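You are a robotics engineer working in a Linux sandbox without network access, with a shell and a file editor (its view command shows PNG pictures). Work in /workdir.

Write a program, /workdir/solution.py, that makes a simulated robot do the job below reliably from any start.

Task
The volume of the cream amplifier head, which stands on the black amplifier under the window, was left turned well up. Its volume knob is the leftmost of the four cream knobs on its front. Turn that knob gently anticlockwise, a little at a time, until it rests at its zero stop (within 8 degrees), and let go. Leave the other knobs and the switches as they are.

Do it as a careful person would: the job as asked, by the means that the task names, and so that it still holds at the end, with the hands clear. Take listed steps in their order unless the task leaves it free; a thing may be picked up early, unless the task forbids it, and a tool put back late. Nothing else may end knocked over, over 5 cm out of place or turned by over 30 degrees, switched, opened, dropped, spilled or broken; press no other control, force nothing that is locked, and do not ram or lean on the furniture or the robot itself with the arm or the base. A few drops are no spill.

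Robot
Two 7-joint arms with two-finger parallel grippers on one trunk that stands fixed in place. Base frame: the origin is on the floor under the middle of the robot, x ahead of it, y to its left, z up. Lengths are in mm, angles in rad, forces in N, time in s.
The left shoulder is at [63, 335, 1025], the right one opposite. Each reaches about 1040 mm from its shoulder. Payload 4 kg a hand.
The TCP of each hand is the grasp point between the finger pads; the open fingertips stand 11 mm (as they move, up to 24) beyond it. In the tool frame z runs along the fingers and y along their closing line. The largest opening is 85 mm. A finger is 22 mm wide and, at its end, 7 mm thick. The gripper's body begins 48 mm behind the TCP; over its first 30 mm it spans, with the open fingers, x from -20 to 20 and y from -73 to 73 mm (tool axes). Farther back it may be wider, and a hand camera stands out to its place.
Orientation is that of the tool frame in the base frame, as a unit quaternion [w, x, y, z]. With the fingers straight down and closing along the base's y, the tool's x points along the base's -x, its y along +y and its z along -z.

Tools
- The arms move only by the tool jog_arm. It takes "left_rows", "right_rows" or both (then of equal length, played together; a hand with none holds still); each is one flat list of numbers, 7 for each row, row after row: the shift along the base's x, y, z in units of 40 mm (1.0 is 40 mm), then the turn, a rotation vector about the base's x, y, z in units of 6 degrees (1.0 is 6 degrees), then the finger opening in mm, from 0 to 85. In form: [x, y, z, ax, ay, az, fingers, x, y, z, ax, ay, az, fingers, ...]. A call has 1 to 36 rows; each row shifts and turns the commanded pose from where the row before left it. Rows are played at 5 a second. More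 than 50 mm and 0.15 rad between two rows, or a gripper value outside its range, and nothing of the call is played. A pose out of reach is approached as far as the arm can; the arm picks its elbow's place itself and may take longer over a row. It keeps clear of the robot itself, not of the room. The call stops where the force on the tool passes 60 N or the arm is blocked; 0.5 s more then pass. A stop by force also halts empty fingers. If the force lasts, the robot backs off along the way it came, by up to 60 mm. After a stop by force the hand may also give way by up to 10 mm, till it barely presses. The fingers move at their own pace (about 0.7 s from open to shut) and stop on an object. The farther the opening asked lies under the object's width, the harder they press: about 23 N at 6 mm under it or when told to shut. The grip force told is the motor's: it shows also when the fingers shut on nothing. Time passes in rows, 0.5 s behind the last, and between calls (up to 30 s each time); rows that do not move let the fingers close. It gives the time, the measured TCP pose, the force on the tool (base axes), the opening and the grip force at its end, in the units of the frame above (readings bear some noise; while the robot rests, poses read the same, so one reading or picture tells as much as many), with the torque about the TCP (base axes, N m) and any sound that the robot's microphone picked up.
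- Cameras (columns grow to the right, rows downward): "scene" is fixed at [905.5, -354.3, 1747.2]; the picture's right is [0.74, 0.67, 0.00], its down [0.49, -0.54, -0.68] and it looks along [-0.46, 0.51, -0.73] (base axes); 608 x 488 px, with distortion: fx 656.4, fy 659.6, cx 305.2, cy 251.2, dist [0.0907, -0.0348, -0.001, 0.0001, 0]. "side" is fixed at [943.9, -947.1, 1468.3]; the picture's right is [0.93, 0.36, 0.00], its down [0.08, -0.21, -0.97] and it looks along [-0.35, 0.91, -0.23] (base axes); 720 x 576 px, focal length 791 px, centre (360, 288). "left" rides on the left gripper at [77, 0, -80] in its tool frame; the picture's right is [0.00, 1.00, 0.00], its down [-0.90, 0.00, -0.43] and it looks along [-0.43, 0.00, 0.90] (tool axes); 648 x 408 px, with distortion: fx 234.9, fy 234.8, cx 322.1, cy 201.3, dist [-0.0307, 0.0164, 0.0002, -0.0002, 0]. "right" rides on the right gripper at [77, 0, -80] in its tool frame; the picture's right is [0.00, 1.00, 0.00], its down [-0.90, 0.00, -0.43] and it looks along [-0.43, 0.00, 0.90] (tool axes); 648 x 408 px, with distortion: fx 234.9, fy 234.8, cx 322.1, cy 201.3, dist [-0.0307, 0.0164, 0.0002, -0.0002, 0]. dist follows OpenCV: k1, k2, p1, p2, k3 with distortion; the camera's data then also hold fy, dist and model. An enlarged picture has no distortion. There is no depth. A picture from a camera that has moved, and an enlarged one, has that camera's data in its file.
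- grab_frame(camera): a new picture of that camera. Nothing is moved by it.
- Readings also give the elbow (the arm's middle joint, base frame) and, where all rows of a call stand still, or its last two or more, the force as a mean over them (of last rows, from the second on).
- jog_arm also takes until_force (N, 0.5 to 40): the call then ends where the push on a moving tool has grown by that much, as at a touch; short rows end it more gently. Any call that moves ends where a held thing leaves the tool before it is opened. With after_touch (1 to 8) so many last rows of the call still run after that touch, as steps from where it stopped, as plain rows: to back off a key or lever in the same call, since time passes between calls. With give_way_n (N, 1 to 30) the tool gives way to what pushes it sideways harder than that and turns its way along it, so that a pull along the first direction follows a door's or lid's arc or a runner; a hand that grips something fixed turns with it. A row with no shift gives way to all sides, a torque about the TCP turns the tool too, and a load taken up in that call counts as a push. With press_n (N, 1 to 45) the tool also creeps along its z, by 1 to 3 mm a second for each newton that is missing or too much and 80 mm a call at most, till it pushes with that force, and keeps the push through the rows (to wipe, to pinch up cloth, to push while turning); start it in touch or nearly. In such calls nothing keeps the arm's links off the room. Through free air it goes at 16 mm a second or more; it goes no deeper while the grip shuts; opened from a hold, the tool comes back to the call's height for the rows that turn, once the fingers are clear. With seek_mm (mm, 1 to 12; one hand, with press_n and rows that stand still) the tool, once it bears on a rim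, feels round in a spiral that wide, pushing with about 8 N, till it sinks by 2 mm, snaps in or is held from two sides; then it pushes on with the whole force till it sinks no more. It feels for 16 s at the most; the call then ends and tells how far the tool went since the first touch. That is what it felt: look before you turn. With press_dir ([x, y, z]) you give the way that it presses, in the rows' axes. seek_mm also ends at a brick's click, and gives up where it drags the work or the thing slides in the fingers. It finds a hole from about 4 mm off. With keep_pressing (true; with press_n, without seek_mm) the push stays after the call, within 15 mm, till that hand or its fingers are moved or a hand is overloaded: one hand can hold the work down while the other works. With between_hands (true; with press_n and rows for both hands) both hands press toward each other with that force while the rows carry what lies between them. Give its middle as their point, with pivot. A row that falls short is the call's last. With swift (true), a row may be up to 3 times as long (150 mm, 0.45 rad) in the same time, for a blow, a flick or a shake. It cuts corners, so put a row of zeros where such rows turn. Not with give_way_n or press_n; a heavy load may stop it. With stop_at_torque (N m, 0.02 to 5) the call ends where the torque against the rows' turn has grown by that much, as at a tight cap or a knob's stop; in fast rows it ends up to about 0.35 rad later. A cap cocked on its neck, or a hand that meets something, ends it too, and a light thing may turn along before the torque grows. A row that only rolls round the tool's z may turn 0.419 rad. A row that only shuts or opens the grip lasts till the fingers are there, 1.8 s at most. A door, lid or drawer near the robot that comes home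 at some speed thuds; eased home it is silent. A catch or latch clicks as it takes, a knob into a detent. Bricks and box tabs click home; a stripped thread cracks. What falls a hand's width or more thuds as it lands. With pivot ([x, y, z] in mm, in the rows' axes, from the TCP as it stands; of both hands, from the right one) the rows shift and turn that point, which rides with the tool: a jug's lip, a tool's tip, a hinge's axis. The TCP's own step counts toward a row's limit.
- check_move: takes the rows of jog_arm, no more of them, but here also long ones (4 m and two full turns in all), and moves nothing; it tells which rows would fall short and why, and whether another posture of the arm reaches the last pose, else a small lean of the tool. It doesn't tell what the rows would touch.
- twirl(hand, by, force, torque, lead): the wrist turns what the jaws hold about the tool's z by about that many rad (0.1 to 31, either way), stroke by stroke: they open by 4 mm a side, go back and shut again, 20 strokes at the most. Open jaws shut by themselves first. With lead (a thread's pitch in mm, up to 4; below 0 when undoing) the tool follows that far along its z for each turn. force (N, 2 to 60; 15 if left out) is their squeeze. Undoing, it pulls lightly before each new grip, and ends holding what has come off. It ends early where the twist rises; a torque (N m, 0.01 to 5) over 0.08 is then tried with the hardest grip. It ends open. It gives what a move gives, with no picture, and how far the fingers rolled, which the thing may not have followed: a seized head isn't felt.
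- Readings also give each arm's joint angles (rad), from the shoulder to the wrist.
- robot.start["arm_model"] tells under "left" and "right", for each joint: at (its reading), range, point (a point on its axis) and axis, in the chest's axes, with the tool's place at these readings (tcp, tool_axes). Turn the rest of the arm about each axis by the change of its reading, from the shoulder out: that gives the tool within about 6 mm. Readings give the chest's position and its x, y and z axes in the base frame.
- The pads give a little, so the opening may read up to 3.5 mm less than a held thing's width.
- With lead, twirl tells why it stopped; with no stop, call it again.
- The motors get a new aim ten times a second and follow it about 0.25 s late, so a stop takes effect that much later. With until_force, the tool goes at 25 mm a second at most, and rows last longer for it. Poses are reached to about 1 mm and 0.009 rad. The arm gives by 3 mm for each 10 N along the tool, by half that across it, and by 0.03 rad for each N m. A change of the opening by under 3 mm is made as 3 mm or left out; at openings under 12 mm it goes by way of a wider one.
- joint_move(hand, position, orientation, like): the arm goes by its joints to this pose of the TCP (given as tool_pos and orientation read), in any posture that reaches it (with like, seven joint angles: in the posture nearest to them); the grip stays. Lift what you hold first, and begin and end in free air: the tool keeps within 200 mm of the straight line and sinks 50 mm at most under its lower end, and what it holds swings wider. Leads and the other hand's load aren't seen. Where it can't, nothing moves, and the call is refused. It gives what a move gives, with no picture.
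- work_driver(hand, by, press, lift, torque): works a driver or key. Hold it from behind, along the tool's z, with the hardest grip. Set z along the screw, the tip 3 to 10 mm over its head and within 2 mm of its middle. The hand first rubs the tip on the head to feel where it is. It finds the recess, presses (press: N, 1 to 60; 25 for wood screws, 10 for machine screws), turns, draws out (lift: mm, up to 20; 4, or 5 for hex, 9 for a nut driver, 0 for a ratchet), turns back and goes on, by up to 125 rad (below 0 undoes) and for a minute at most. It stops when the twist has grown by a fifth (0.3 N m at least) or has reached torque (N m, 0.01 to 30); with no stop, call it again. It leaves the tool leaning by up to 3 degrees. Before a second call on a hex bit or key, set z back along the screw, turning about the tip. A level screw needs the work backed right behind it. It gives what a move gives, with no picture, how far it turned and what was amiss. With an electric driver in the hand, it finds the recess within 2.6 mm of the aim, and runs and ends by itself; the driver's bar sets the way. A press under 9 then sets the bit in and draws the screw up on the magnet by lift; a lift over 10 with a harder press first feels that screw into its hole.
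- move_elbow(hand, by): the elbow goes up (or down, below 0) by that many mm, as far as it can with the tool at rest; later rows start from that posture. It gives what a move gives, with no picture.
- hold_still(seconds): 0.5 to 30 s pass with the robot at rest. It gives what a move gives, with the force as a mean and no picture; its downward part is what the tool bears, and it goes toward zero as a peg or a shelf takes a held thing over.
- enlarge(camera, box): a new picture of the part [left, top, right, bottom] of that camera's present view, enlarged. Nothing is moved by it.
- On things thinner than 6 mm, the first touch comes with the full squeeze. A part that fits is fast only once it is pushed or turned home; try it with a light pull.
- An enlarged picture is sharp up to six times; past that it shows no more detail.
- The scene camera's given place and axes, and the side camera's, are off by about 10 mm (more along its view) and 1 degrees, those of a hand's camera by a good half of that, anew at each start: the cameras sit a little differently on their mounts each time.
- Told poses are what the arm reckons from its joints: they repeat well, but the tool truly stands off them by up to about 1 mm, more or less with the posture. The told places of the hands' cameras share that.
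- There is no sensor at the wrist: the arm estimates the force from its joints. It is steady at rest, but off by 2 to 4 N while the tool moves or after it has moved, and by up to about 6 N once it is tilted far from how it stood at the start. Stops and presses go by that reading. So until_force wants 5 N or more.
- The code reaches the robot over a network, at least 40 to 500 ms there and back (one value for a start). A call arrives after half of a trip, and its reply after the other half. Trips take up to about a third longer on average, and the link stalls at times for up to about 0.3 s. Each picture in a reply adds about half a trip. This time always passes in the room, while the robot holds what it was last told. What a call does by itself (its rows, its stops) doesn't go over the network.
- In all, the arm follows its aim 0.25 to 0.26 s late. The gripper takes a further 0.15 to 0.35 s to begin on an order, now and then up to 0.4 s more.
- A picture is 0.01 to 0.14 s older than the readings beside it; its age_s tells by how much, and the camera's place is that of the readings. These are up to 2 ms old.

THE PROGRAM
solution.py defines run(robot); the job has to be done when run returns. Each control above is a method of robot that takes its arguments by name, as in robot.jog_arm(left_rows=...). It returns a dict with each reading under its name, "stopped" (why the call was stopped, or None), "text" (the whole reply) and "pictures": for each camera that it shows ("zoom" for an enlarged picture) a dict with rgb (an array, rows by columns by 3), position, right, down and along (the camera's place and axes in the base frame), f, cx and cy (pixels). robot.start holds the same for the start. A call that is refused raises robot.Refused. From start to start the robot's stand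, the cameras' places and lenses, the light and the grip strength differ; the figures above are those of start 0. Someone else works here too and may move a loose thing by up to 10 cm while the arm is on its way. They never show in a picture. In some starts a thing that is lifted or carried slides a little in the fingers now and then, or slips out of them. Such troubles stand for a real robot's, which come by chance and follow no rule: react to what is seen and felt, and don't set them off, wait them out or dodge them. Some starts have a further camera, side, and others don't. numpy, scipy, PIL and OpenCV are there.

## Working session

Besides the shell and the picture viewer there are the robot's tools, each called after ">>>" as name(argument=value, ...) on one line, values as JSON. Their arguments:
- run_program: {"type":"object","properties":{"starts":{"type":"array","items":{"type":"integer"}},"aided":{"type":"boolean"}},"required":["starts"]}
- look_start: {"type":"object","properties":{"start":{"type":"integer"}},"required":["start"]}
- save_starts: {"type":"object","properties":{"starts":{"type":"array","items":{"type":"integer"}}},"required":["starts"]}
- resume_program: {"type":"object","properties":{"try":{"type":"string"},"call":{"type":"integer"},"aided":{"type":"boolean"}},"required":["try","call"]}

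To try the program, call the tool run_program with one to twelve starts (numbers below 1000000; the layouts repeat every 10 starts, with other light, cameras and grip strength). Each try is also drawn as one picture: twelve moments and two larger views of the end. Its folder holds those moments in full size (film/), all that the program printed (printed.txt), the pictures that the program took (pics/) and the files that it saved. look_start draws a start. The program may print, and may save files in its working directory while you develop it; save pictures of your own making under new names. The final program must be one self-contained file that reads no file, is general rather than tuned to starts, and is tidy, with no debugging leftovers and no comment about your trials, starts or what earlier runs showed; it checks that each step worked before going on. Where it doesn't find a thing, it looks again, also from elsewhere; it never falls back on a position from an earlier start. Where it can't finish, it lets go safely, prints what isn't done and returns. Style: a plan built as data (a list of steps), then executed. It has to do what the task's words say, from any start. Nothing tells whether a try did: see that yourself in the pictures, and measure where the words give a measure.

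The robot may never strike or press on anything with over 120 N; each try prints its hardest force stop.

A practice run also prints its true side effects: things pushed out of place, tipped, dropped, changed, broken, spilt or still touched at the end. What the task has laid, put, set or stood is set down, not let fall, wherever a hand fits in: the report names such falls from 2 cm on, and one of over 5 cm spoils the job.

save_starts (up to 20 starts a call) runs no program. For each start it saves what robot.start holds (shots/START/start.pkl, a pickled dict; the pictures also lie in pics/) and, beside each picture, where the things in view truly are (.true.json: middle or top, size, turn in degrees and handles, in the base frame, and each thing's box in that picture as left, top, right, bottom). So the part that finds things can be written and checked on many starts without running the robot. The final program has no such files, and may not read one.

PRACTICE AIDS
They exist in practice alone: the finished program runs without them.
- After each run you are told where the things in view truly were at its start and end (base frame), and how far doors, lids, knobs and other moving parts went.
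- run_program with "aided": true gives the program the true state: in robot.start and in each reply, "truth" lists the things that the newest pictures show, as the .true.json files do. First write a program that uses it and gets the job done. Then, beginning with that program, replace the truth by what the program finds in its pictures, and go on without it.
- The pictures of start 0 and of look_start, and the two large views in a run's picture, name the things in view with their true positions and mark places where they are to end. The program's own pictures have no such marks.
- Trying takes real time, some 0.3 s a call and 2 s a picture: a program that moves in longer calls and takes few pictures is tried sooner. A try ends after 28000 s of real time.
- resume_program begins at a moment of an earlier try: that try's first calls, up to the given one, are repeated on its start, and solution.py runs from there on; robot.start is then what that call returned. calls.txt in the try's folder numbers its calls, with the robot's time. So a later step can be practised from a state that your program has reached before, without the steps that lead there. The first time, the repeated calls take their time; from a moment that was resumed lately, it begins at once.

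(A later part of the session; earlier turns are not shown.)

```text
truly, at the start (base frame, mm): cream amp head volume knob middle [783.0, 44.0, 1109.0], turned to 210.0 degrees (shut 0.0, open 270.0); tape box middle [618.0, 313.0, 1042.0], turned -45.0 degrees; tape box middle [596.0, 351.0, 1042.0], turned -45.0 degrees; turntable speed knob middle [490.0, 270.0, 1542.0], turned to 0.0 degrees (shut 0.0, open 60.0); tape box middle [616.0, 340.0, 1042.0], turned -45.0 degrees; tape box middle [645.0, 309.0, 1042.0], turned -45.0 degrees; boxed record set middle [527.0, 490.0, 1104.0], turned -45.0 degrees; record album middle [512.0, 504.0, 1103.0], turned -45.0 degrees; record album middle [498.0, 517.0, 1103.0], turned -45.0 degrees; record album middle [511.0, 517.0, 1103.0], turned -45.0 degrees; record album middle [494.0, 528.0, 1104.0], turned -45.0 degrees; record album middle [476.0, 537.0, 1104.0], turned -45.0 degrees; record album middle [471.0, 545.0, 1105.0], turned -45.0 degrees; record album middle [491.0, 538.0, 1104.0], turned -45.0 degrees; record album middle [463.0, 551.0, 1105.0], turned -45.0 degrees; record album middle [458.0, 560.0, 1105.0], turned -45.0 degrees
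truly, at the end (base frame, mm): cream amp head volume knob middle [783.0, 44.0, 1109.0], turned to 0.0 degrees (shut 0.0, open 270.0); cream amp head treble knob middle [827.0, 0.0, 1109.0], turned to 135.0 degrees (shut 0.0, open 270.0); cream amp head bass knob middle [872.0, -44.0, 1109.0], turned to 135.0 degrees (shut 0.0, open 270.0); load box load knob middle [890.0, 9.0, 1184.0], turned to 135.0 degrees (shut 0.0, open 270.0); cream amp head reverb knob middle [916.0, -88.0, 1109.0], turned to -0.0 degrees (shut 0.0, open 270.0); load box level knob middle [921.0, -18.0, 1184.0], turned to 135.0 degrees (shut 0.0, open 270.0); seat amp volume knob middle [807.0, 6.0, 876.0], turned to -0.0 degrees (shut 0.0, open 270.0); load box middle [919.0, 71.0, 1179.0], turned -41.0 degrees; seat amp treble knob middle [847.0, -34.0, 876.0], turned to 135.0 degrees (shut 0.0, open 270.0); cream amp head standby switch middle [964.0, -129.0, 1110.0], turned to -7.0 degrees (shut -7.0, open 7.0); seat amp bass knob middle [887.0, -73.0, 876.0], turned to 135.0 degrees (shut 0.0, open 270.0); seat amp reverb knob middle [926.0, -113.0, 876.0], turned to -0.0 degrees (shut 0.0, open 270.0); cream amp head power switch middle [1012.0, -178.0, 1110.0], turned to -7.0 degrees (shut -7.0, open 7.0); tape box middle [618.0, 313.0, 1042.0], turned -45.0 degrees; tape box middle [596.0, 351.0, 1042.0], turned -45.0 degrees; turntable speed knob middle [490.0, 270.0, 1542.0], turned to 0.0 degrees (shut 0.0, open 60.0)
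truly, parts that move: cream amp head volume knob turns from 0 (shut) to 270 (open) degrees: 210 at the start, -0 to 210.8 on the way, 0 at the end; turntable speed knob turns from 0 (shut) to 60 (open) degrees: 0 at the start, 0 to 0 on the way, 0 at the end; cream amp head treble knob turns from 0 (shut) to 270 (open) degrees: 135 at the start, 135 to 135 on the way, 135 at the end; cream amp head bass knob turns from 0 (shut) to 270 (open) degrees: 135 at the start, 135 to 135 on the way, 135 at the end; cream amp head reverb knob turns from 0 (shut) to 270 (open) degrees: -0 at the start, -0 to -0 on the way, -0 at the end; load box load knob turns from 0 (shut) to 270 (open) degrees: 135 at the start, 135 to 135 on the way, 135 at the end; cream amp head standby switch turns from -7 (shut) to 7 (open) degrees: -7 at the start, -7 to -7 on the way, -7 at the end; seat amp volume knob turns from 0 (shut) to 270 (open) degrees: -0 at the start, -0 to -0 on the way, -0 at the end
The volume knob rests at its stop; its pointer reads -0.4 degrees.

start 544: the program ran to its end; ended at 121 s after 66 calls; force stops 0; side effects: none; picture: runs/009_start544/film.png
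truly, at the start (base frame, mm): cream amp head volume knob middle [819.0, 80.0, 1109.0], turned to 210.0 degrees (shut 0.0, open 270.0); turntable speed knob middle [525.0, 306.0, 1542.0], turned to 0.0 degrees (shut 0.0, open 60.0); tape box middle [632.0, 387.0, 1042.0], turned -45.0 degrees; tape box middle [654.0, 348.0, 1042.0], turned -45.0 degrees; tape box middle [651.0, 376.0, 1042.0], turned -45.0 degrees; tape box middle [680.0, 344.0, 1042.0], turned -45.0 degrees; boxed record set middle [562.0, 526.0, 1104.0], turned -45.0 degrees; record album middle [547.0, 540.0, 1103.0], turned -45.0 degrees; record album middle [533.0, 553.0, 1103.0], turned -45.0 degrees; record album middle [546.0, 552.0, 1103.0], turned -45.0 degrees; record album middle [530.0, 563.0, 1104.0], turned -45.0 degrees; record album middle [511.0, 572.0, 1104.0], turned -45.0 degrees; record album middle [506.0, 581.0, 1105.0], turned -45.0 degrees; record album middle [498.0, 587.0, 1105.0], turned -45.0 degrees
truly, at the end (base frame, mm): cream amp head volume knob middle [819.0, 80.0, 1109.0], turned to 0.9 degrees (shut 0.0, open 270.0); cream amp head treble knob middle [863.0, 35.0, 1109.0], turned to 135.0 degrees (shut 0.0, open 270.0); cream amp head bass knob middle [907.0, -9.0, 1109.0], turned to 135.0 degrees (shut 0.0, open 270.0); load box load knob middle [925.0, 44.0, 1184.0], turned to 135.0 degrees (shut 0.0, open 270.0); cream amp head reverb knob middle [951.0, -53.0, 1109.0], turned to -0.0 degrees (shut 0.0, open 270.0); load box level knob middle [957.0, 17.0, 1184.0], turned to 135.0 degrees (shut 0.0, open 270.0); seat amp volume knob middle [843.0, 42.0, 876.0], turned to -0.0 degrees (shut 0.0, open 270.0); load box middle [955.0, 106.0, 1179.0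], turned -41.0 degrees; seat amp treble knob middle [882.0, 2.0, 876.0], turned to 135.0 degrees (shut 0.0, open 270.0); cream amp head standby switch middle [999.0, -94.0, 1110.0], turned to -7.0 degrees (shut -7.0, open 7.0); seat amp bass knob middle [922.0, -38.0, 876.0], turned to 135.0 degrees (shut 0.0, open 270.0); seat amp reverb knob middle [962.0, -78.0, 876.0], turned to -0.0 degrees (shut 0.0, open 270.0); cream amp head power switch middle [1048.0, -142.0, 1110.0], turned to -7.0 degrees (shut -7.0, open 7.0); tape box middle [680.0, 344.0, 1042.0], turned -45.0 degrees; tape box middle [654.0, 348.0, 1042.0], turned -45.0 degrees; seat amp standby switch middle [1005.0, -114.0, 877.0], turned to -7.0 degrees (shut -7.0, open 7.0)
truly, parts that move: cream amp head volume knob turns from 0 (shut) to 270 (open) degrees: 210 at the start, 0.9 to 210.5 on the way, 0.9 at the end; turntable speed knob turns from 0 (shut) to 60 (open) degrees: 0 at the start, 0 to 0 on the way, 0 at the end; cream amp head treble knob turns from 0 (shut) to 270 (open) degrees: 135 at the start, 135 to 135 on the way, 135 at the end; cream amp head bass knob turns from 0 (shut) to 270 (open) degrees: 135 at the start, 135 to 135 on the way, 135 at the end; cream amp head reverb knob turns from 0 (shut) to 270 (open) degrees: -0 at the start, -0 to -0 on the way, -0 at the end; cream amp head standby switch turns from -7 (shut) to 7 (open) degrees: -7 at the start, -7 to -7 on the way, -7 at the end; seat amp volume knob turns from 0 (shut) to 270 (open) degrees: -0 at the start, -0 to -0 on the way, -0 at the end; load box load knob turns from 0 (shut) to 270 (open) degrees: 135 at the start, 135 to 135 on the way, 135 at the end
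The volume knob rests at its stop; its pointer reads +0.4 degrees.

start 655: the program ran to its end; ended at 110 s after 66 calls; force stops 0; side effects: none; picture: runs/009_start655/film.png
truly, at the start (base frame, mm): cream amp head volume knob middle [783.0, -27.0, 1109.0], turned to 210.0 degrees (shut 0.0, open 270.0); tape box middle [596.0, 281.0, 1042.0], turned -45.0 degrees; tape box middle [618.0, 242.0, 1042.0], turned -45.0 degrees; tape box middle [616.0, 270.0, 1042.0], turned -45.0 degrees; turntable speed knob middle [490.0, 199.0, 1542.0], turned to 0.0 degrees (shut 0.0, open 60.0); tape box middle [645.0, 238.0, 1042.0], turned -45.0 degrees; boxed record set middle [527.0, 420.0, 1104.0], turned -45.0 degrees; record album middle [512.0, 434.0, 1103.0], turned -45.0 degrees; record album middle [498.0, 447.0, 1103.0], turned -45.0 degrees; record album middle [511.0, 446.0, 1103.0], turned -45.0 degrees; record album middle [494.0, 457.0, 1104.0], turned -45.0 degrees; record album middle [476.0, 466.0, 1104.0], turned -45.0 degrees; record album middle [471.0, 475.0, 1105.0], turned -45.0 degrees; record album middle [491.0, 467.0, 1104.0], turned -45.0 degrees; record album middle [463.0, 481.0, 1105.0], turned -45.0 degrees; record album middle [458.0, 490.0, 1105.0], turned -45.0 degrees
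truly, at the end (base frame, mm): cream amp head volume knob middle [783.0, -27.0, 1109.0], turned to 0.0 degrees (shut 0.0, open 270.0); cream amp head treble knob middle [827.0, -71.0, 1109.0], turned to 135.0 degrees (shut 0.0, open 270.0); cream amp head bass knob middle [872.0, -115.0, 1109.0], turned to 135.0 degrees (shut 0.0, open 270.0); load box load knob middle [890.0, -62.0, 1184.0], turned to 135.0 degrees (shut 0.0, open 270.0); cream amp head reverb knob middle [916.0, -159.0, 1109.0], turned to -0.0 degrees (shut 0.0, open 270.0); load box level knob middle [921.0, -89.0, 1184.0], turned to 135.0 degrees (shut 0.0, open 270.0); seat amp volume knob middle [807.0, -65.0, 876.0], turned to -0.0 degrees (shut 0.0, open 270.0); load box middle [919.0, 0.0, 1179.0], turned -41.0 degrees; seat amp treble knob middle [847.0, -104.0, 876.0], turned to 135.0 degrees (shut 0.0, open 270.0); cream amp head standby switch middle [964.0, -200.0, 1110.0], turned to -7.0 degrees (shut -7.0, open 7.0); seat amp bass knob middle [887.0, -144.0, 876.0], turned to 135.0 degrees (shut 0.0, open 270.0); tape box middle [596.0, 281.0, 1042.0], turned -45.0 degrees; tape box middle [618.0, 242.0, 1042.0], turned -45.0 degrees; seat amp reverb knob middle [926.0, -184.0, 876.0], turned to -0.0 degrees (shut 0.0, open 270.0); tape box middle [616.0, 270.0, 1042.0], turned -45.0 degrees; cream amp head power switch middle [1012.0, -248.0, 1110.0], turned to -7.0 degrees (shut -7.0, open 7.0)
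truly, parts that move: cream amp head volume knob turns from 0 (shut) to 270 (open) degrees: 210 at the start, -0 to 210.6 on the way, 0 at the end; turntable speed knob turns from 0 (shut) to 60 (open) degrees: 0 at the start, 0 to 0 on the way, 0 at the end; cream amp head treble knob turns from 0 (shut) to 270 (open) degrees: 135 at the start, 135 to 135 on the way, 135 at the end; cream amp head bass knob turns from 0 (shut) to 270 (open) degrees: 135 at the start, 135 to 135 on the way, 135 at the end; cream amp head reverb knob turns from 0 (shut) to 270 (open) degrees: -0 at the start, -0 to -0 on the way, -0 at the end; load box load knob turns from 0 (shut) to 270 (open) degrees: 135 at the start, 135 to 135 on the way, 135 at the end; seat amp volume knob turns from 0 (shut) to 270 (open) degrees: -0 at the start, -0 to -0 on the way, -0 at the end; load box level knob turns from 0 (shut) to 270 (open) degrees: 135 at the start, 135 to 135 on the way, 135 at the end
The volume knob rests at its stop; its pointer reads -0.2 degrees.

start 766: the program ran to its end; ended at 97 s after 66 calls; force stops 0; side effects: none; picture: runs/009_start766/film.png
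truly, at the start (base frame, mm): cream amp head volume knob middle [819.0, 9.0, 1109.0], turned to 210.0 degrees (shut 0.0, open 270.0); tape box middle [654.0, 277.0, 1042.0], turned -45.0 degrees; tape box middle [631.0, 316.0, 1042.0], turned -45.0 degrees; tape box middle [651.0, 305.0, 1042.0], turned -45.0 degrees; tape box middle [680.0, 273.0, 1042.0], turned -45.0 degrees; boxed record set middle [562.0, 455.0, 1104.0], turned -45.0 degrees; record album middle [547.0, 469.0, 1103.0], turned -45.0 degrees; record album middle [533.0, 482.0, 1103.0], turned -45.0 degrees; record album middle [546.0, 481.0, 1103.0], turned -45.0 degrees; record album middle [530.0, 492.0, 1104.0], turned -45.0 degrees; record album middle [511.0, 502.0, 1104.0], turned -45.0 degrees; record album middle [506.0, 510.0, 1105.0], turned -45.0 degrees; record album middle [526.0, 503.0, 1104.0], turned -45.0 degrees; record album middle [498.0, 516.0, 1105.0], turned -45.0 degrees
truly, at the end (base frame, mm): cream amp head volume knob middle [819.0, 9.0, 1109.0], turned to 0.0 degrees (shut 0.0, open 270.0); cream amp head treble knob middle [863.0, -35.0, 1109.0], turned to 135.0 degrees (shut 0.0, open 270.0); cream amp head bass knob middle [907.0, -80.0, 1109.0], turned to 135.0 degrees (shut 0.0, open 270.0); load box load knob middle [925.0, -26.0, 1184.0], turned to 135.0 degrees (shut 0.0, open 270.0); cream amp head reverb knob middle [951.0, -124.0, 1109.0], turned to -0.0 degrees (shut 0.0, open 270.0); load box level knob middle [957.0, -54.0, 1184.0], turned to 135.0 degrees (shut 0.0, open 270.0); seat amp volume knob middle [843.0, -29.0, 876.0], turned to -0.0 degrees (shut 0.0, open 270.0); load box middle [955.0, 35.0, 1179.0], turned -41.0 degrees; seat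 amp treble knob middle [882.0, -69.0, 876.0], turned to 135.0 degrees (shut 0.0, open 270.0); cream amp head standby switch middle [999.0, -164.0, 1110.0], turned to -7.0 degrees (shut -7.0, open 7.0); seat amp bass knob middle [922.0, -109.0, 876.0], turned to 135.0 degrees (shut 0.0, open 270.0); seat amp reverb knob middle [962.0, -149.0, 876.0], turned to -0.0 degrees (shut 0.0, open 270.0); tape box middle [680.0, 273.0, 1042.0], turned -45.0 degrees; tape box middle [654.0, 277.0, 1042.0], turned -45.0 degrees; seat amp standby switch middle [1005.0, -185.0, 877.0], turned to -7.0 degrees (shut -7.0, open 7.0); tape box middle [631.0, 316.0, 1042.0], turned -45.0 degrees
truly, parts that move: cream amp head volume knob turns from 0 (shut) to 270 (open) degrees: 210 at the start, -0 to 210.3 on the way, 0 at the end; cream amp head treble knob turns from 0 (shut) to 270 (open) degrees: 135 at the start, 135 to 135 on the way, 135 at the end; cream amp head bass knob turns from 0 (shut) to 270 (open) degrees: 135 at the start, 135 to 135 on the way, 135 at the end; load box load knob turns from 0 (shut) to 270 (open) degrees: 135 at the start, 135 to 135 on the way, 135 at the end; cream amp head reverb knob turns from 0 (shut) to 270 (open) degrees: -0 at the start, -0 to -0 on the way, -0 at the end; seat amp volume knob turns from 0 (shut) to 270 (open) degrees: -0 at the start, -0 to -0 on the way, -0 at the end; seat amp treble knob turns from 0 (shut) to 270 (open) degrees: 135 at the start, 135 to 135 on the way, 135 at the end; load box level knob turns from 0 (shut) to 270 (open) degrees: 135 at the start, 135 to 135 on the way, 135 at the end
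The volume knob rests at its stop; its pointer reads +0.2 degrees.

start 877: the program ran to its end; ended at 99 s after 66 calls; force stops 0; side effects: none; picture: runs/009_start877/film.png
truly, at the start (base frame, mm): cream amp head volume knob middle [783.0, 44.0, 1109.0], turned to 210.0 degrees (shut 0.0, open 270.0); tape box middle [618.0, 313.0, 1042.0], turned -45.0 degrees; tape box middle [596.0, 351.0, 1042.0], turned -45.0 degrees; tape box middle [616.0, 340.0, 1042.0], turned -45.0 degrees; tape box middle [645.0, 309.0, 1042.0], turned -45.0 degrees; boxed record set middle [527.0, 490.0, 1104.0], turned -45.0 degrees; record album middle [512.0, 504.0, 1103.0], turned -45.0 degrees; record album middle [498.0, 517.0, 1103.0], turned -45.0 degrees; record album middle [511.0, 517.0, 1103.0], turned -45.0 degrees; record album middle [494.0, 528.0, 1104.0], turned -45.0 degrees; record album middle [476.0, 537.0, 1104.0], turned -45.0 degrees; record album middle [491.0, 538.0, 1104.0], turned -45.0 degrees; record album middle [471.0, 545.0, 1105.0], turned -45.0 degrees; record album middle [463.0, 551.0, 1105.0], turned -45.0 degrees
truly, at the end (base frame, mm): cream amp head volume knob middle [783.0, 44.0, 1109.0], turned to 0.0 degrees (shut 0.0, open 270.0); cream amp head treble knob middle [827.0, 0.0, 1109.0], turned to 135.0 degrees (shut 0.0, open 270.0); cream amp head bass knob middle [872.0, -44.0, 1109.0], turned to 135.0 degrees (shut 0.0, open 270.0); load box load knob middle [890.0, 9.0, 1184.0], turned to 135.0 degrees (shut 0.0, open 270.0); cream amp head reverb knob middle [916.0, -88.0, 1109.0], turned to -0.0 degrees (shut 0.0, open 270.0); load box level knob middle [921.0, -18.0, 1184.0], turned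 to 135.0 degrees (shut 0.0, open 270.0); seat amp volume knob middle [807.0, 6.0, 876.0], turned to -0.0 degrees (shut 0.0, open 270.0); load box middle [919.0, 71.0, 1179.0], turned -41.0 degrees; seat amp treble knob middle [847.0, -34.0, 876.0], turned to 135.0 degrees (shut 0.0, open 270.0); cream amp head standby switch middle [964.0, -129.0, 1110.0], turned to -7.0 degrees (shut -7.0, open 7.0); seat amp bass knob middle [887.0, -73.0, 876.0], turned to 135.0 degrees (shut 0.0, open 270.0); seat amp reverb knob middle [926.0, -113.0, 876.0], turned to -0.0 degrees (shut 0.0, open 270.0); cream amp head power switch middle [1012.0, -178.0, 1110.0], turned to -7.0 degrees (shut -7.0, open 7.0); tape box middle [645.0, 309.0, 1042.0], turned -45.0 degrees; tape box middle [618.0, 313.0, 1042.0], turned -45.0 degrees; tape box middle [596.0, 351.0, 1042.0], turned -45.0 degrees
truly, parts that move: cream amp head volume knob turns from 0 (shut) to 270 (open) degrees: 210 at the start, -0 to 210.3 on the way, 0 at the end; cream amp head treble knob turns from 0 (shut) to 270 (open) degrees: 135 at the start, 135 to 135 on the way, 135 at the end; cream amp head bass knob turns from 0 (shut) to 270 (open) degrees: 135 at the start, 135 to 135 on the way, 135 at the end; load box load knob turns from 0 (shut) to 270 (open) degrees: 135 at the start, 135 to 135 on the way, 135 at the end; load box level knob turns from 0 (shut) to 270 (open) degrees: 135 at the start, 135 to 135 on the way, 135 at the end; cream amp head reverb knob turns from 0 (shut) to 270 (open) degrees: -0 at the start, -0 to -0 on the way, -0 at the end; cream amp head standby switch turns from -7 (shut) to 7 (open) degrees: -7 at the start, -7 to -7 on the way, -7 at the end; seat amp volume knob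 turns from 0 (shut) to 270 (open) degrees: -0 at the start, -0 to -0 on the way, -0 at the end
The volume knob rests at its stop; its pointer reads -0.2 degrees.

start 988: the program ran to its end; ended at 108 s after 66 calls; force stops 0; side effects: none; picture: runs/009_start988/film.png
truly, at the start (base frame, mm): cream amp head volume knob middle [819.0, 80.0, 1109.0], turned to 210.0 degrees (shut 0.0, open 270.0); turntable speed knob middle [525.0, 306.0, 1542.0], turned to 0.0 degrees (shut 0.0, open 60.0); tape box middle [654.0, 348.0, 1042.0], turned -45.0 degrees; tape box middle [632.0, 387.0, 1042.0], turned -45.0 degrees; tape box middle [651.0, 376.0, 1042.0], turned -45.0 degrees; tape box middle [680.0, 344.0, 1042.0], turned -45.0 degrees
truly, at the end (base frame, mm): cream amp head volume knob middle [819.0, 80.0, 1109.0], turned to 0.1 degrees (shut 0.0, open 270.0); cream amp head treble knob middle [863.0, 35.0, 1109.0], turned to 135.0 degrees (shut 0.0, open 270.0); cream amp head bass knob middle [907.0, -9.0, 1109.0], turned to 135.0 degrees (shut 0.0, open 270.0); load box load knob middle [925.0, 44.0, 1184.0], turned to 135.0 degrees (shut 0.0, open 270.0); cream amp head reverb knob middle [951.0, -53.0, 1109.0], turned to -0.0 degrees (shut 0.0, open 270.0); load box level knob middle [957.0, 17.0, 1184.0], turned to 135.0 degrees (shut 0.0, open 270.0); seat amp volume knob middle [843.0, 42.0, 876.0], turned to -0.0 degrees (shut 0.0, open 270.0); load box middle [955.0, 106.0, 1179.0], turned -41.0 degrees; seat amp treble knob middle [882.0, 2.0, 876.0], turned to 135.0 degrees (shut 0.0, open 270.0); cream amp head standby switch middle [999.0, -94.0, 1110.0], turned to -7.0 degrees (shut -7.0, open 7.0);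 seat amp bass knob middle [922.0, -38.0, 876.0], turned to 135.0 degrees (shut 0.0, open 270.0); seat amp reverb knob middle [962.0, -78.0, 876.0], turned to -0.0 degrees (shut 0.0, open 270.0); cream amp head power switch middle [1048.0, -142.0, 1110.0], turned to -7.0 degrees (shut -7.0, open 7.0); tape box middle [680.0, 344.0, 1042.0], turned -45.0 degrees; tape box middle [654.0, 348.0, 1042.0], turned -45.0 degrees; seat amp standby switch middle [1005.0, -114.0, 877.0], turned to -7.0 degrees (shut -7.0, open 7.0)
truly, parts that move: cream amp head volume knob turns from 0 (shut) to 270 (open) degrees: 210 at the start, 0.1 to 210.2 on the way, 0.1 at the end; turntable speed knob turns from 0 (shut) to 60 (open) degrees: 0 at the start, 0 to 0 on the way, 0 at the end; cream amp head treble knob turns from 0 (shut) to 270 (open) degrees: 135 at the start, 135 to 135 on the way, 135 at the end; cream amp head bass knob turns from 0 (shut) to 270 (open) degrees: 135 at the start, 135 to 135 on the way, 135 at the end; cream amp head reverb knob turns from 0 (shut) to 270 (open) degrees: -0 at the start, -0 to -0 on the way, -0 at the end; cream amp head standby switch turns from -7 (shut) to 7 (open) degrees: -7 at the start, -7 to -7 on the way, -7 at the end; seat amp volume knob turns from 0 (shut) to 270 (open) degrees: -0 at the start, -0 to -0 on the way, -0 at the end; load box load knob turns from 0 (shut) to 270 (open) degrees: 135 at the start, 135 to 135 on the way, 135 at the end
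The volume knob rests at its stop; its pointer reads +0.0 degrees.

start 1099: the program ran to its end; ended at 95 s after 66 calls; force stops 0; side effects: none; picture: runs/009_start1099/film.png
truly, at the start (base frame, mm): cream amp head volume knob middle [783.0, -27.0, 1109.0], turned to 210.0 degrees (shut 0.0, open 270.0); tape box middle [618.0, 242.0, 1042.0], turned -45.0 degrees; tape box middle [596.0, 281.0, 1042.0], turned -45.0 degrees; tape box middle [616.0, 270.0, 1042.0], turned -45.0 degrees; tape box middle [645.0, 238.0, 1042.0], turned -45.0 degrees; boxed record set middle [527.0, 420.0, 1104.0], turned -45.0 degrees; record album middle [512.0, 434.0, 1103.0], turned -45.0 degrees; record album middle [498.0, 447.0, 1103.0], turned -45.0 degrees; record album middle [511.0, 446.0, 1103.0], turned -45.0 degrees; record album middle [494.0, 457.0, 1104.0], turned -45.0 degrees; record album middle [476.0, 466.0, 1104.0], turned -45.0 degrees; record album middle [491.0, 467.0, 1104.0], turned -45.0 degrees; record album middle [471.0, 475.0, 1105.0], turned -45.0 degrees; record album middle [463.0, 481.0, 1105.0], turned -45.0 degrees; record album middle [458.0, 490.0, 1105.0], turned -45.0 degrees; record album middle [451.0, 497.0, 1106.0], turned -45.0 degrees
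truly, at the end (base frame, mm): cream amp head volume knob middle [783.0, -27.0, 1109.0], turned to 0.5 degrees (shut 0.0, open 270.0); cream amp head treble knob middle [827.0, -71.0, 1109.0], turned to 135.0 degrees (shut 0.0, open 270.0); cream amp head bass knob middle [872.0, -115.0, 1109.0], turned to 135.0 degrees (shut 0.0, open 270.0); load box load knob middle [890.0, -62.0, 1184.0], turned to 135.0 degrees (shut 0.0, open 270.0); cream amp head reverb knob middle [916.0, -159.0, 1109.0], turned to -0.0 degrees (shut 0.0, open 270.0); load box level knob middle [921.0, -89.0, 1184.0], turned to 135.0 degrees (shut 0.0, open 270.0); seat amp volume knob middle [807.0, -65.0, 876.0], turned to -0.0 degrees (shut 0.0, open 270.0); load box middle [919.0, 0.0, 1179.0], turned -41.0 degrees; seat amp treble knob middle [847.0, -104.0, 876.0], turned to 135.0 degrees (shut 0.0, open 270.0); cream amp head standby switch middle [964.0, -200.0, 1110.0], turned to -7.0 degrees (shut -7.0, open 7.0); seat amp bass knob middle [887.0, -144.0, 876.0], turned to 135.0 degrees (shut 0.0, open 270.0); tape box middle [618.0, 242.0, 1042.0], turned -45.0 degrees; tape box middle [596.0, 281.0, 1042.0], turned -45.0 degrees; seat amp reverb knob middle [926.0, -184.0, 876.0], turned to -0.0 degrees (shut 0.0, open 270.0); tape box middle [616.0, 270.0, 1042.0], turned -45.0 degrees; cream amp head power switch middle [1012.0, -248.0, 1110.0], turned to -7.0 degrees (shut -7.0, open 7.0)
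truly, parts that move: cream amp head volume knob turns from 0 (shut) to 270 (open) degrees: 210 at the start, 0.5 to 210.4 on the way, 0.5 at the end; cream amp head treble knob turns from 0 (shut) to 270 (open) degrees: 135 at the start, 135 to 135 on the way, 135 at the end; cream amp head bass knob turns from 0 (shut) to 270 (open) degrees: 135 at the start, 135 to 135 on the way, 135 at the end; cream amp head reverb knob turns from 0 (shut) to 270 (open) degrees: -0 at the start, -0 to -0 on the way, -0 at the end; load box load knob turns from 0 (shut) to 270 (open) degrees: 135 at the start, 135 to 135 on the way, 135 at the end; load box level knob turns from 0 (shut) to 270 (open) degrees: 135 at the start, 135 to 135 on the way, 135 at the end; seat amp volume knob turns from 0 (shut) to 270 (open) degrees: -0 at the start, -0 to -0 on the way, -0 at the end; seat amp treble knob turns from 0 (shut) to 270 (open) degrees: 135 at the start, 135 to 135 on the way, 135 at the end
The volume knob rests at its stop; its pointer reads +0.3 degrees.

start 2345: the program ran to its end; ended at 121 s after 76 calls; force stops 0; side effects: none; picture: runs/009_start2345/film.png
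truly, at the start (base frame, mm): cream amp head volume knob middle [783.0, -27.0, 1109.0], turned to 210.0 degrees (shut 0.0, open 270.0); tape box middle [618.0, 242.0, 1042.0], turned -45.0 degrees; tape box middle [596.0, 281.0, 1042.0], turned -45.0 degrees; tape box middle [616.0, 270.0, 1042.0], turned -45.0 degrees; tape box middle [645.0, 238.0, 1042.0], turned -45.0 degrees; boxed record set middle [527.0, 420.0, 1104.0], turned -45.0 degrees; record album middle [512.0, 434.0, 1103.0], turned -45.0 degrees; record album middle [498.0, 447.0, 1103.0], turned -45.0 degrees; record album middle [511.0, 446.0, 1103.0], turned -45.0 degrees; record album middle [494.0, 457.0, 1104.0], turned -45.0 degrees; record album middle [476.0, 466.0, 1104.0], turned -45.0 degrees; record album middle [491.0, 467.0, 1104.0], turned -45.0 degrees; record album middle [471.0, 475.0, 1105.0], turned -45.0 degrees; record album middle [463.0, 481.0, 1105.0], turned -45.0 degrees; record album middle [458.0, 490.0, 1105.0], turned -45.0 degrees; record album middle [451.0, 497.0, 1106.0], turned -45.0 degrees
truly, at the end (base frame, mm): cream amp head volume knob middle [783.0, -27.0, 1109.0], turned to 2.0 degrees (shut 0.0, open 270.0); cream amp head treble knob middle [827.0, -71.0, 1109.0], turned to 135.0 degrees (shut 0.0, open 270.0); cream amp head bass knob middle [872.0, -115.0, 1109.0], turned to 135.0 degrees (shut 0.0, open 270.0); load box load knob middle [890.0, -62.0, 1184.0], turned to 135.0 degrees (shut 0.0, open 270.0); cream amp head reverb knob middle [916.0, -159.0, 1109.0], turned to -0.0 degrees (shut 0.0, open 270.0); load box level knob middle [921.0, -89.0, 1184.0], turned to 135.0 degrees (shut 0.0, open 270.0); seat amp volume knob middle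 [807.0, -65.0, 876.0], turned to -0.0 degrees (shut 0.0, open 270.0); load box middle [919.0, 0.0, 1179.0], turned -41.0 degrees; seat amp treble knob middle [847.0, -104.0, 876.0], turned to 135.0 degrees (shut 0.0, open 270.0); cream amp head standby switch middle [964.0, -200.0, 1110.0], turned to -7.0 degrees (shut -7.0, open 7.0); seat amp bass knob middle [887.0, -144.0, 876.0], turned to 135.0 degrees (shut 0.0, open 270.0); tape box middle [618.0, 242.0, 1042.0], turned -45.0 degrees; tape box middle [596.0, 281.0, 1042.0], turned -45.0 degrees; seat amp reverb knob middle [926.0, -184.0, 876.0], turned to -0.0 degrees (shut 0.0, open 270.0); tape box middle [616.0, 270.0, 1042.0], turned -45.0 degrees; cream amp head power switch middle [1012.0, -248.0, 1110.0], turned to -7.0 degrees (shut -7.0, open 7.0)
truly, parts that move: cream amp head volume knob turns from 0 (shut) to 270 (open) degrees: 210 at the start, 2 to 210.3 on the way, 2 at the end; cream amp head treble knob turns from 0 (shut) to 270 (open) degrees: 135 at the start, 135 to 135 on the way, 135 at the end; cream amp head bass knob turns from 0 (shut) to 270 (open) degrees: 135 at the start, 135 to 135 on the way, 135 at the end; cream amp head reverb knob turns from 0 (shut) to 270 (open) degrees: -0 at the start, -0 to -0 on the way, -0 at the end; load box load knob turns from 0 (shut) to 270 (open) degrees: 135 at the start, 135 to 135 on the way, 135 at the end; load box level knob turns from 0 (shut) to 270 (open) degrees: 135 at the start, 135 to 135 on the way, 135 at the end; seat amp volume knob turns from 0 (shut) to 270 (open) degrees: -0 at the start, -0 to -0 on the way, -0 at the end; seat amp treble knob turns from 0 (shut) to 270 (open) degrees: 135 at the start, 135 to 135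 on the way, 135 at the end
The volume knob rests at its stop; its pointer reads +1.8 degrees.

start 67890: the program ran to its end; ended at 93 s after 66 calls; force stops 0; side effects: none; picture: runs/009_start67890/film.png
truly, at the start (base frame, mm): cream amp head volume knob middle [819.0, 80.0, 1109.0], turned to 210.0 degrees (shut 0.0, open 270.0); tape box middle [654.0, 348.0, 1042.0], turned -45.0 degrees; tape box middle [632.0, 387.0, 1042.0], turned -45.0 degrees; tape box middle [651.0, 376.0, 1042.0], turned -45.0 degrees; tape box middle [680.0, 344.0, 1042.0], turned -45.0 degrees
truly, at the end (base frame, mm): cream amp head volume knob middle [819.0, 80.0, 1109.0], turned to 0.5 degrees (shut 0.0, open 270.0); cream amp head treble knob middle [863.0, 35.0, 1109.0], turned to 135.0 degrees (shut 0.0, open 270.0); cream amp head bass knob middle [907.0, -9.0, 1109.0], turned to 135.0 degrees (shut 0.0, open 270.0); load box load knob middle [925.0, 44.0, 1184.0], turned to 135.0 degrees (shut 0.0, open 270.0); cream amp head reverb knob middle [951.0, -53.0, 1109.0], turned to -0.0 degrees (shut 0.0, open 270.0); load box level knob middle [957.0, 17.0, 1184.0], turned to 135.0 degrees (shut 0.0, open 270.0); seat amp volume knob middle [843.0, 42.0, 876.0], turned to -0.0 degrees (shut 0.0, open 270.0); load box middle [955.0, 106.0, 1179.0], turned -41.0 degrees; seat amp treble knob middle [882.0, 2.0, 876.0], turned to 135.0 degrees (shut 0.0, open 270.0); cream amp head standby switch middle [999.0, -94.0, 1110.0], turned to -7.0 degrees (shut -7.0, open 7.0); seat amp bass knob middle [922.0, -38.0, 876.0], turned to 135.0 degrees (shut 0.0, open 270.0); seat amp reverb knob middle [962.0, -78.0, 876.0], turned to -0.0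 degrees (shut 0.0, open 270.0); cream amp head power switch middle [1048.0, -142.0, 1110.0], turned to -7.0 degrees (shut -7.0, open 7.0); tape box middle [680.0, 344.0, 1042.0], turned -45.0 degrees; seat amp standby switch middle [1005.0, -114.0, 877.0], turned to -7.0 degrees (shut -7.0, open 7.0); tape box middle [654.0, 348.0, 1042.0], turned -45.0 degrees
truly, parts that move: cream amp head volume knob turns from 0 (shut) to 270 (open) degrees: 210 at the start, 0.2 to 210.1 on the way, 0.5 at the end; cream amp head treble knob turns from 0 (shut) to 270 (open) degrees: 135 at the start, 135 to 135 on the way, 135 at the end; cream amp head bass knob turns from 0 (shut) to 270 (open) degrees: 135 at the start, 135 to 135 on the way, 135 at the end; cream amp head reverb knob turns from 0 (shut) to 270 (open) degrees: -0 at the start, -0 to -0 on the way, -0 at the end; cream amp head standby switch turns from -7 (shut) to 7 (open) degrees: -7 at the start, -7 to -7 on the way, -7 at the end; seat amp volume knob turns from 0 (shut) to 270 (open) degrees: -0 at the start, -0 to -0 on the way, -0 at the end; load box load knob turns from 0 (shut) to 270 (open) degrees: 135 at the start, 135 to 135 on the way, 135 at the end; seat amp treble knob turns from 0 (shut) to 270 (open) degrees: 135 at the start, 135 to 135 on the way, 135 at the end
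The volume knob rests at its stop; its pointer reads +0.1 degrees.
```

```bash
cd /workdir && ls runs/009_start2345 runs/009_start2345/pics | head -60; cut -c1-260 runs/009_start2345/calls.txt | tail -58
```

```text
runs/009_start2345:
calls.txt
film
film.png
pics
printed.txt
solution.py

runs/009_start2345/pics:
000_left.json
000_left.png
000_right.json
000_right.png
000_scene.json
000_scene.png
000_side.json
000_side.png
005_right.json
005_right.png
007_right.json
007_right.png
010_right.json
010_right.png
011_zoom.json
011_zoom.png
013_zoom.json
013_zoom.png
016_zoom.json
016_zoom.png
019_zoom.json
019_zoom.png
021_zoom.json
021_zoom.png
025_zoom.json
025_zoom.png
033_zoom.json
033_zoom.png
039_zoom.json
039_zoom.png
045_zoom.json
045_zoom.png
051_zoom.json
051_zoom.png
058_zoom.json
058_zoom.png
064_zoom.json
064_zoom.png
071_zoom.json
071_zoom.png
077_zoom.json
077_zoom.png
083_zoom.json
083_zoom.png
089_zoom.json
089_zoom.png
092_zoom.json
092_zoom.png
19 36.7 s jog_arm
20 37.0 s enlarge
21 39.9 s jog_arm
22 41.7 s jog_arm
23 44.1 s jog_arm
24 45.6 s jog_arm
25 47.5 s jog_arm
26 47.8 s enlarge
27 49.4 s jog_arm
28 51.9 s jog_arm
29 53.3 s jog_arm
30 55.2 s jog_arm
31 55.5 s enlarge
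32 57.9 s jog_arm
33 59.2 s jog_arm
34 61.4 s jog_arm
35 62.4 s jog_arm
36 62.7 s enlarge
37 64.5 s jog_arm
38 66.8 s jog_arm
39 68.2 s jog_arm
40 69.4 s jog_arm
41 69.8 s enlarge
42 71.4 s jog_arm
43 73.9 s jog_arm
44 75.3 s jog_arm
45 77.1 s jog_arm
46 77.4 s enlarge
47 79.7 s jog_arm
48 82.1 s jog_arm
49 83.5 s jog_arm
50 85.4 s jog_arm
51 85.8 s enlarge
52 87.3 s jog_arm
53 89.8 s jog_arm
54 91.0 s jog_arm
55 92.8 s jog_arm
56 93.2 s enlarge
57 94.9 s jog_arm
58 97.4 s jog_arm
59 98.8 s jog_arm
60 100.6 s jog_arm
61 101.0 s enlarge
62 102.6 s jog_arm
63 103.8 s jog_arm
64 105.2 s jog_arm
65 106.5 s jog_arm
66 106.9 s enlarge
67 108.7 s jog_arm
68 110.8 s jog_arm
69 112.2 s jog_arm
70 113.2 s jog_arm
71 113.6 s enlarge
72 114.8 s jog_arm
73 116.6 s jog_arm
74 116.9 s enlarge
75 118.3 s jog_arm
76 120.3 s jog_arm
```

View /workdir/runs/009_start2345/film.png

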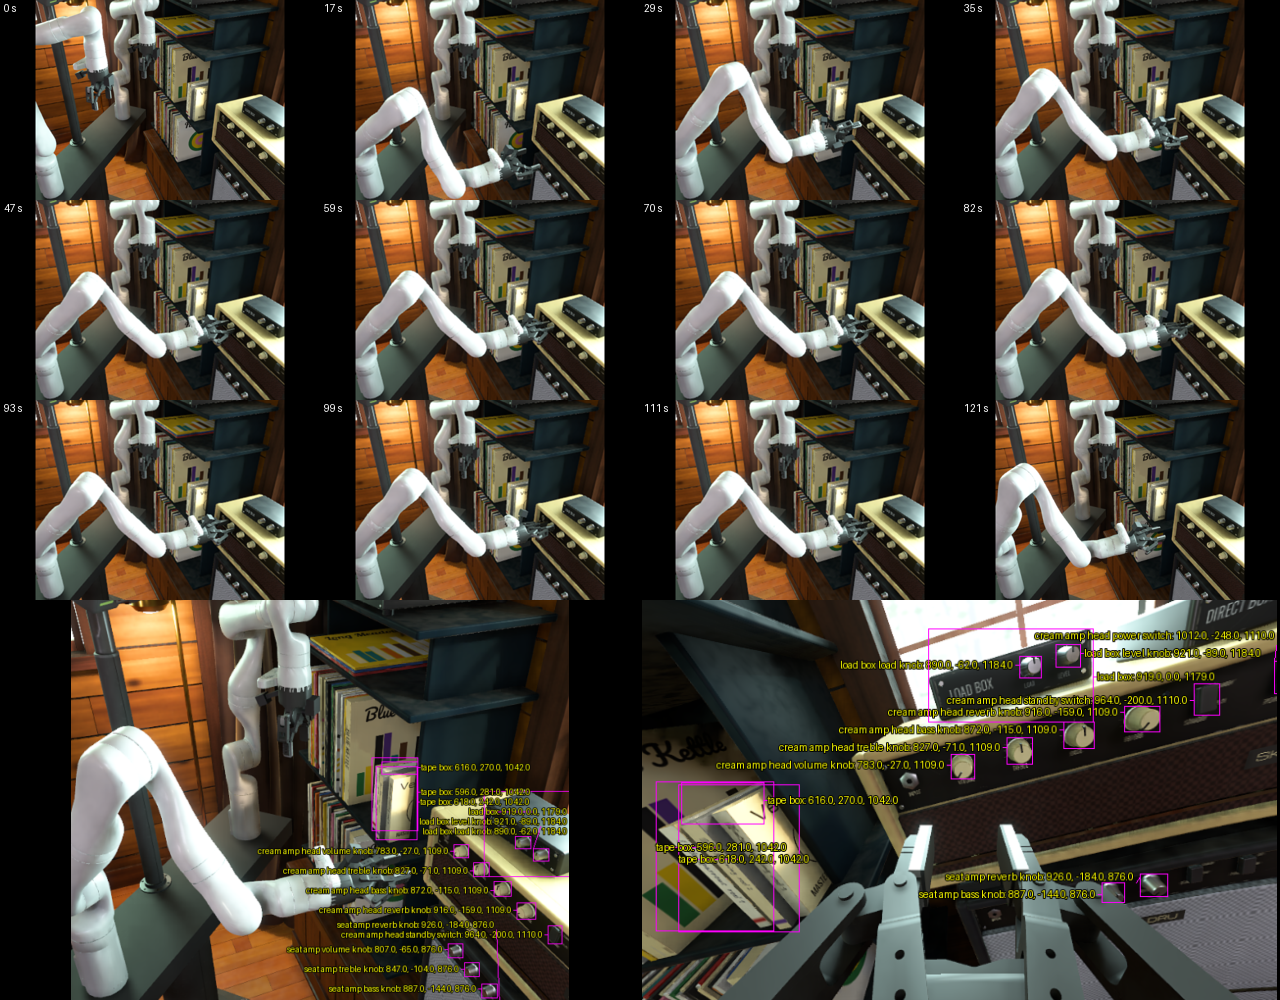

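```bash
cd /workdir && cp main.py good_v1.py && cat main.py debug_tail.py > solution.py
```

```text
(no output)
```

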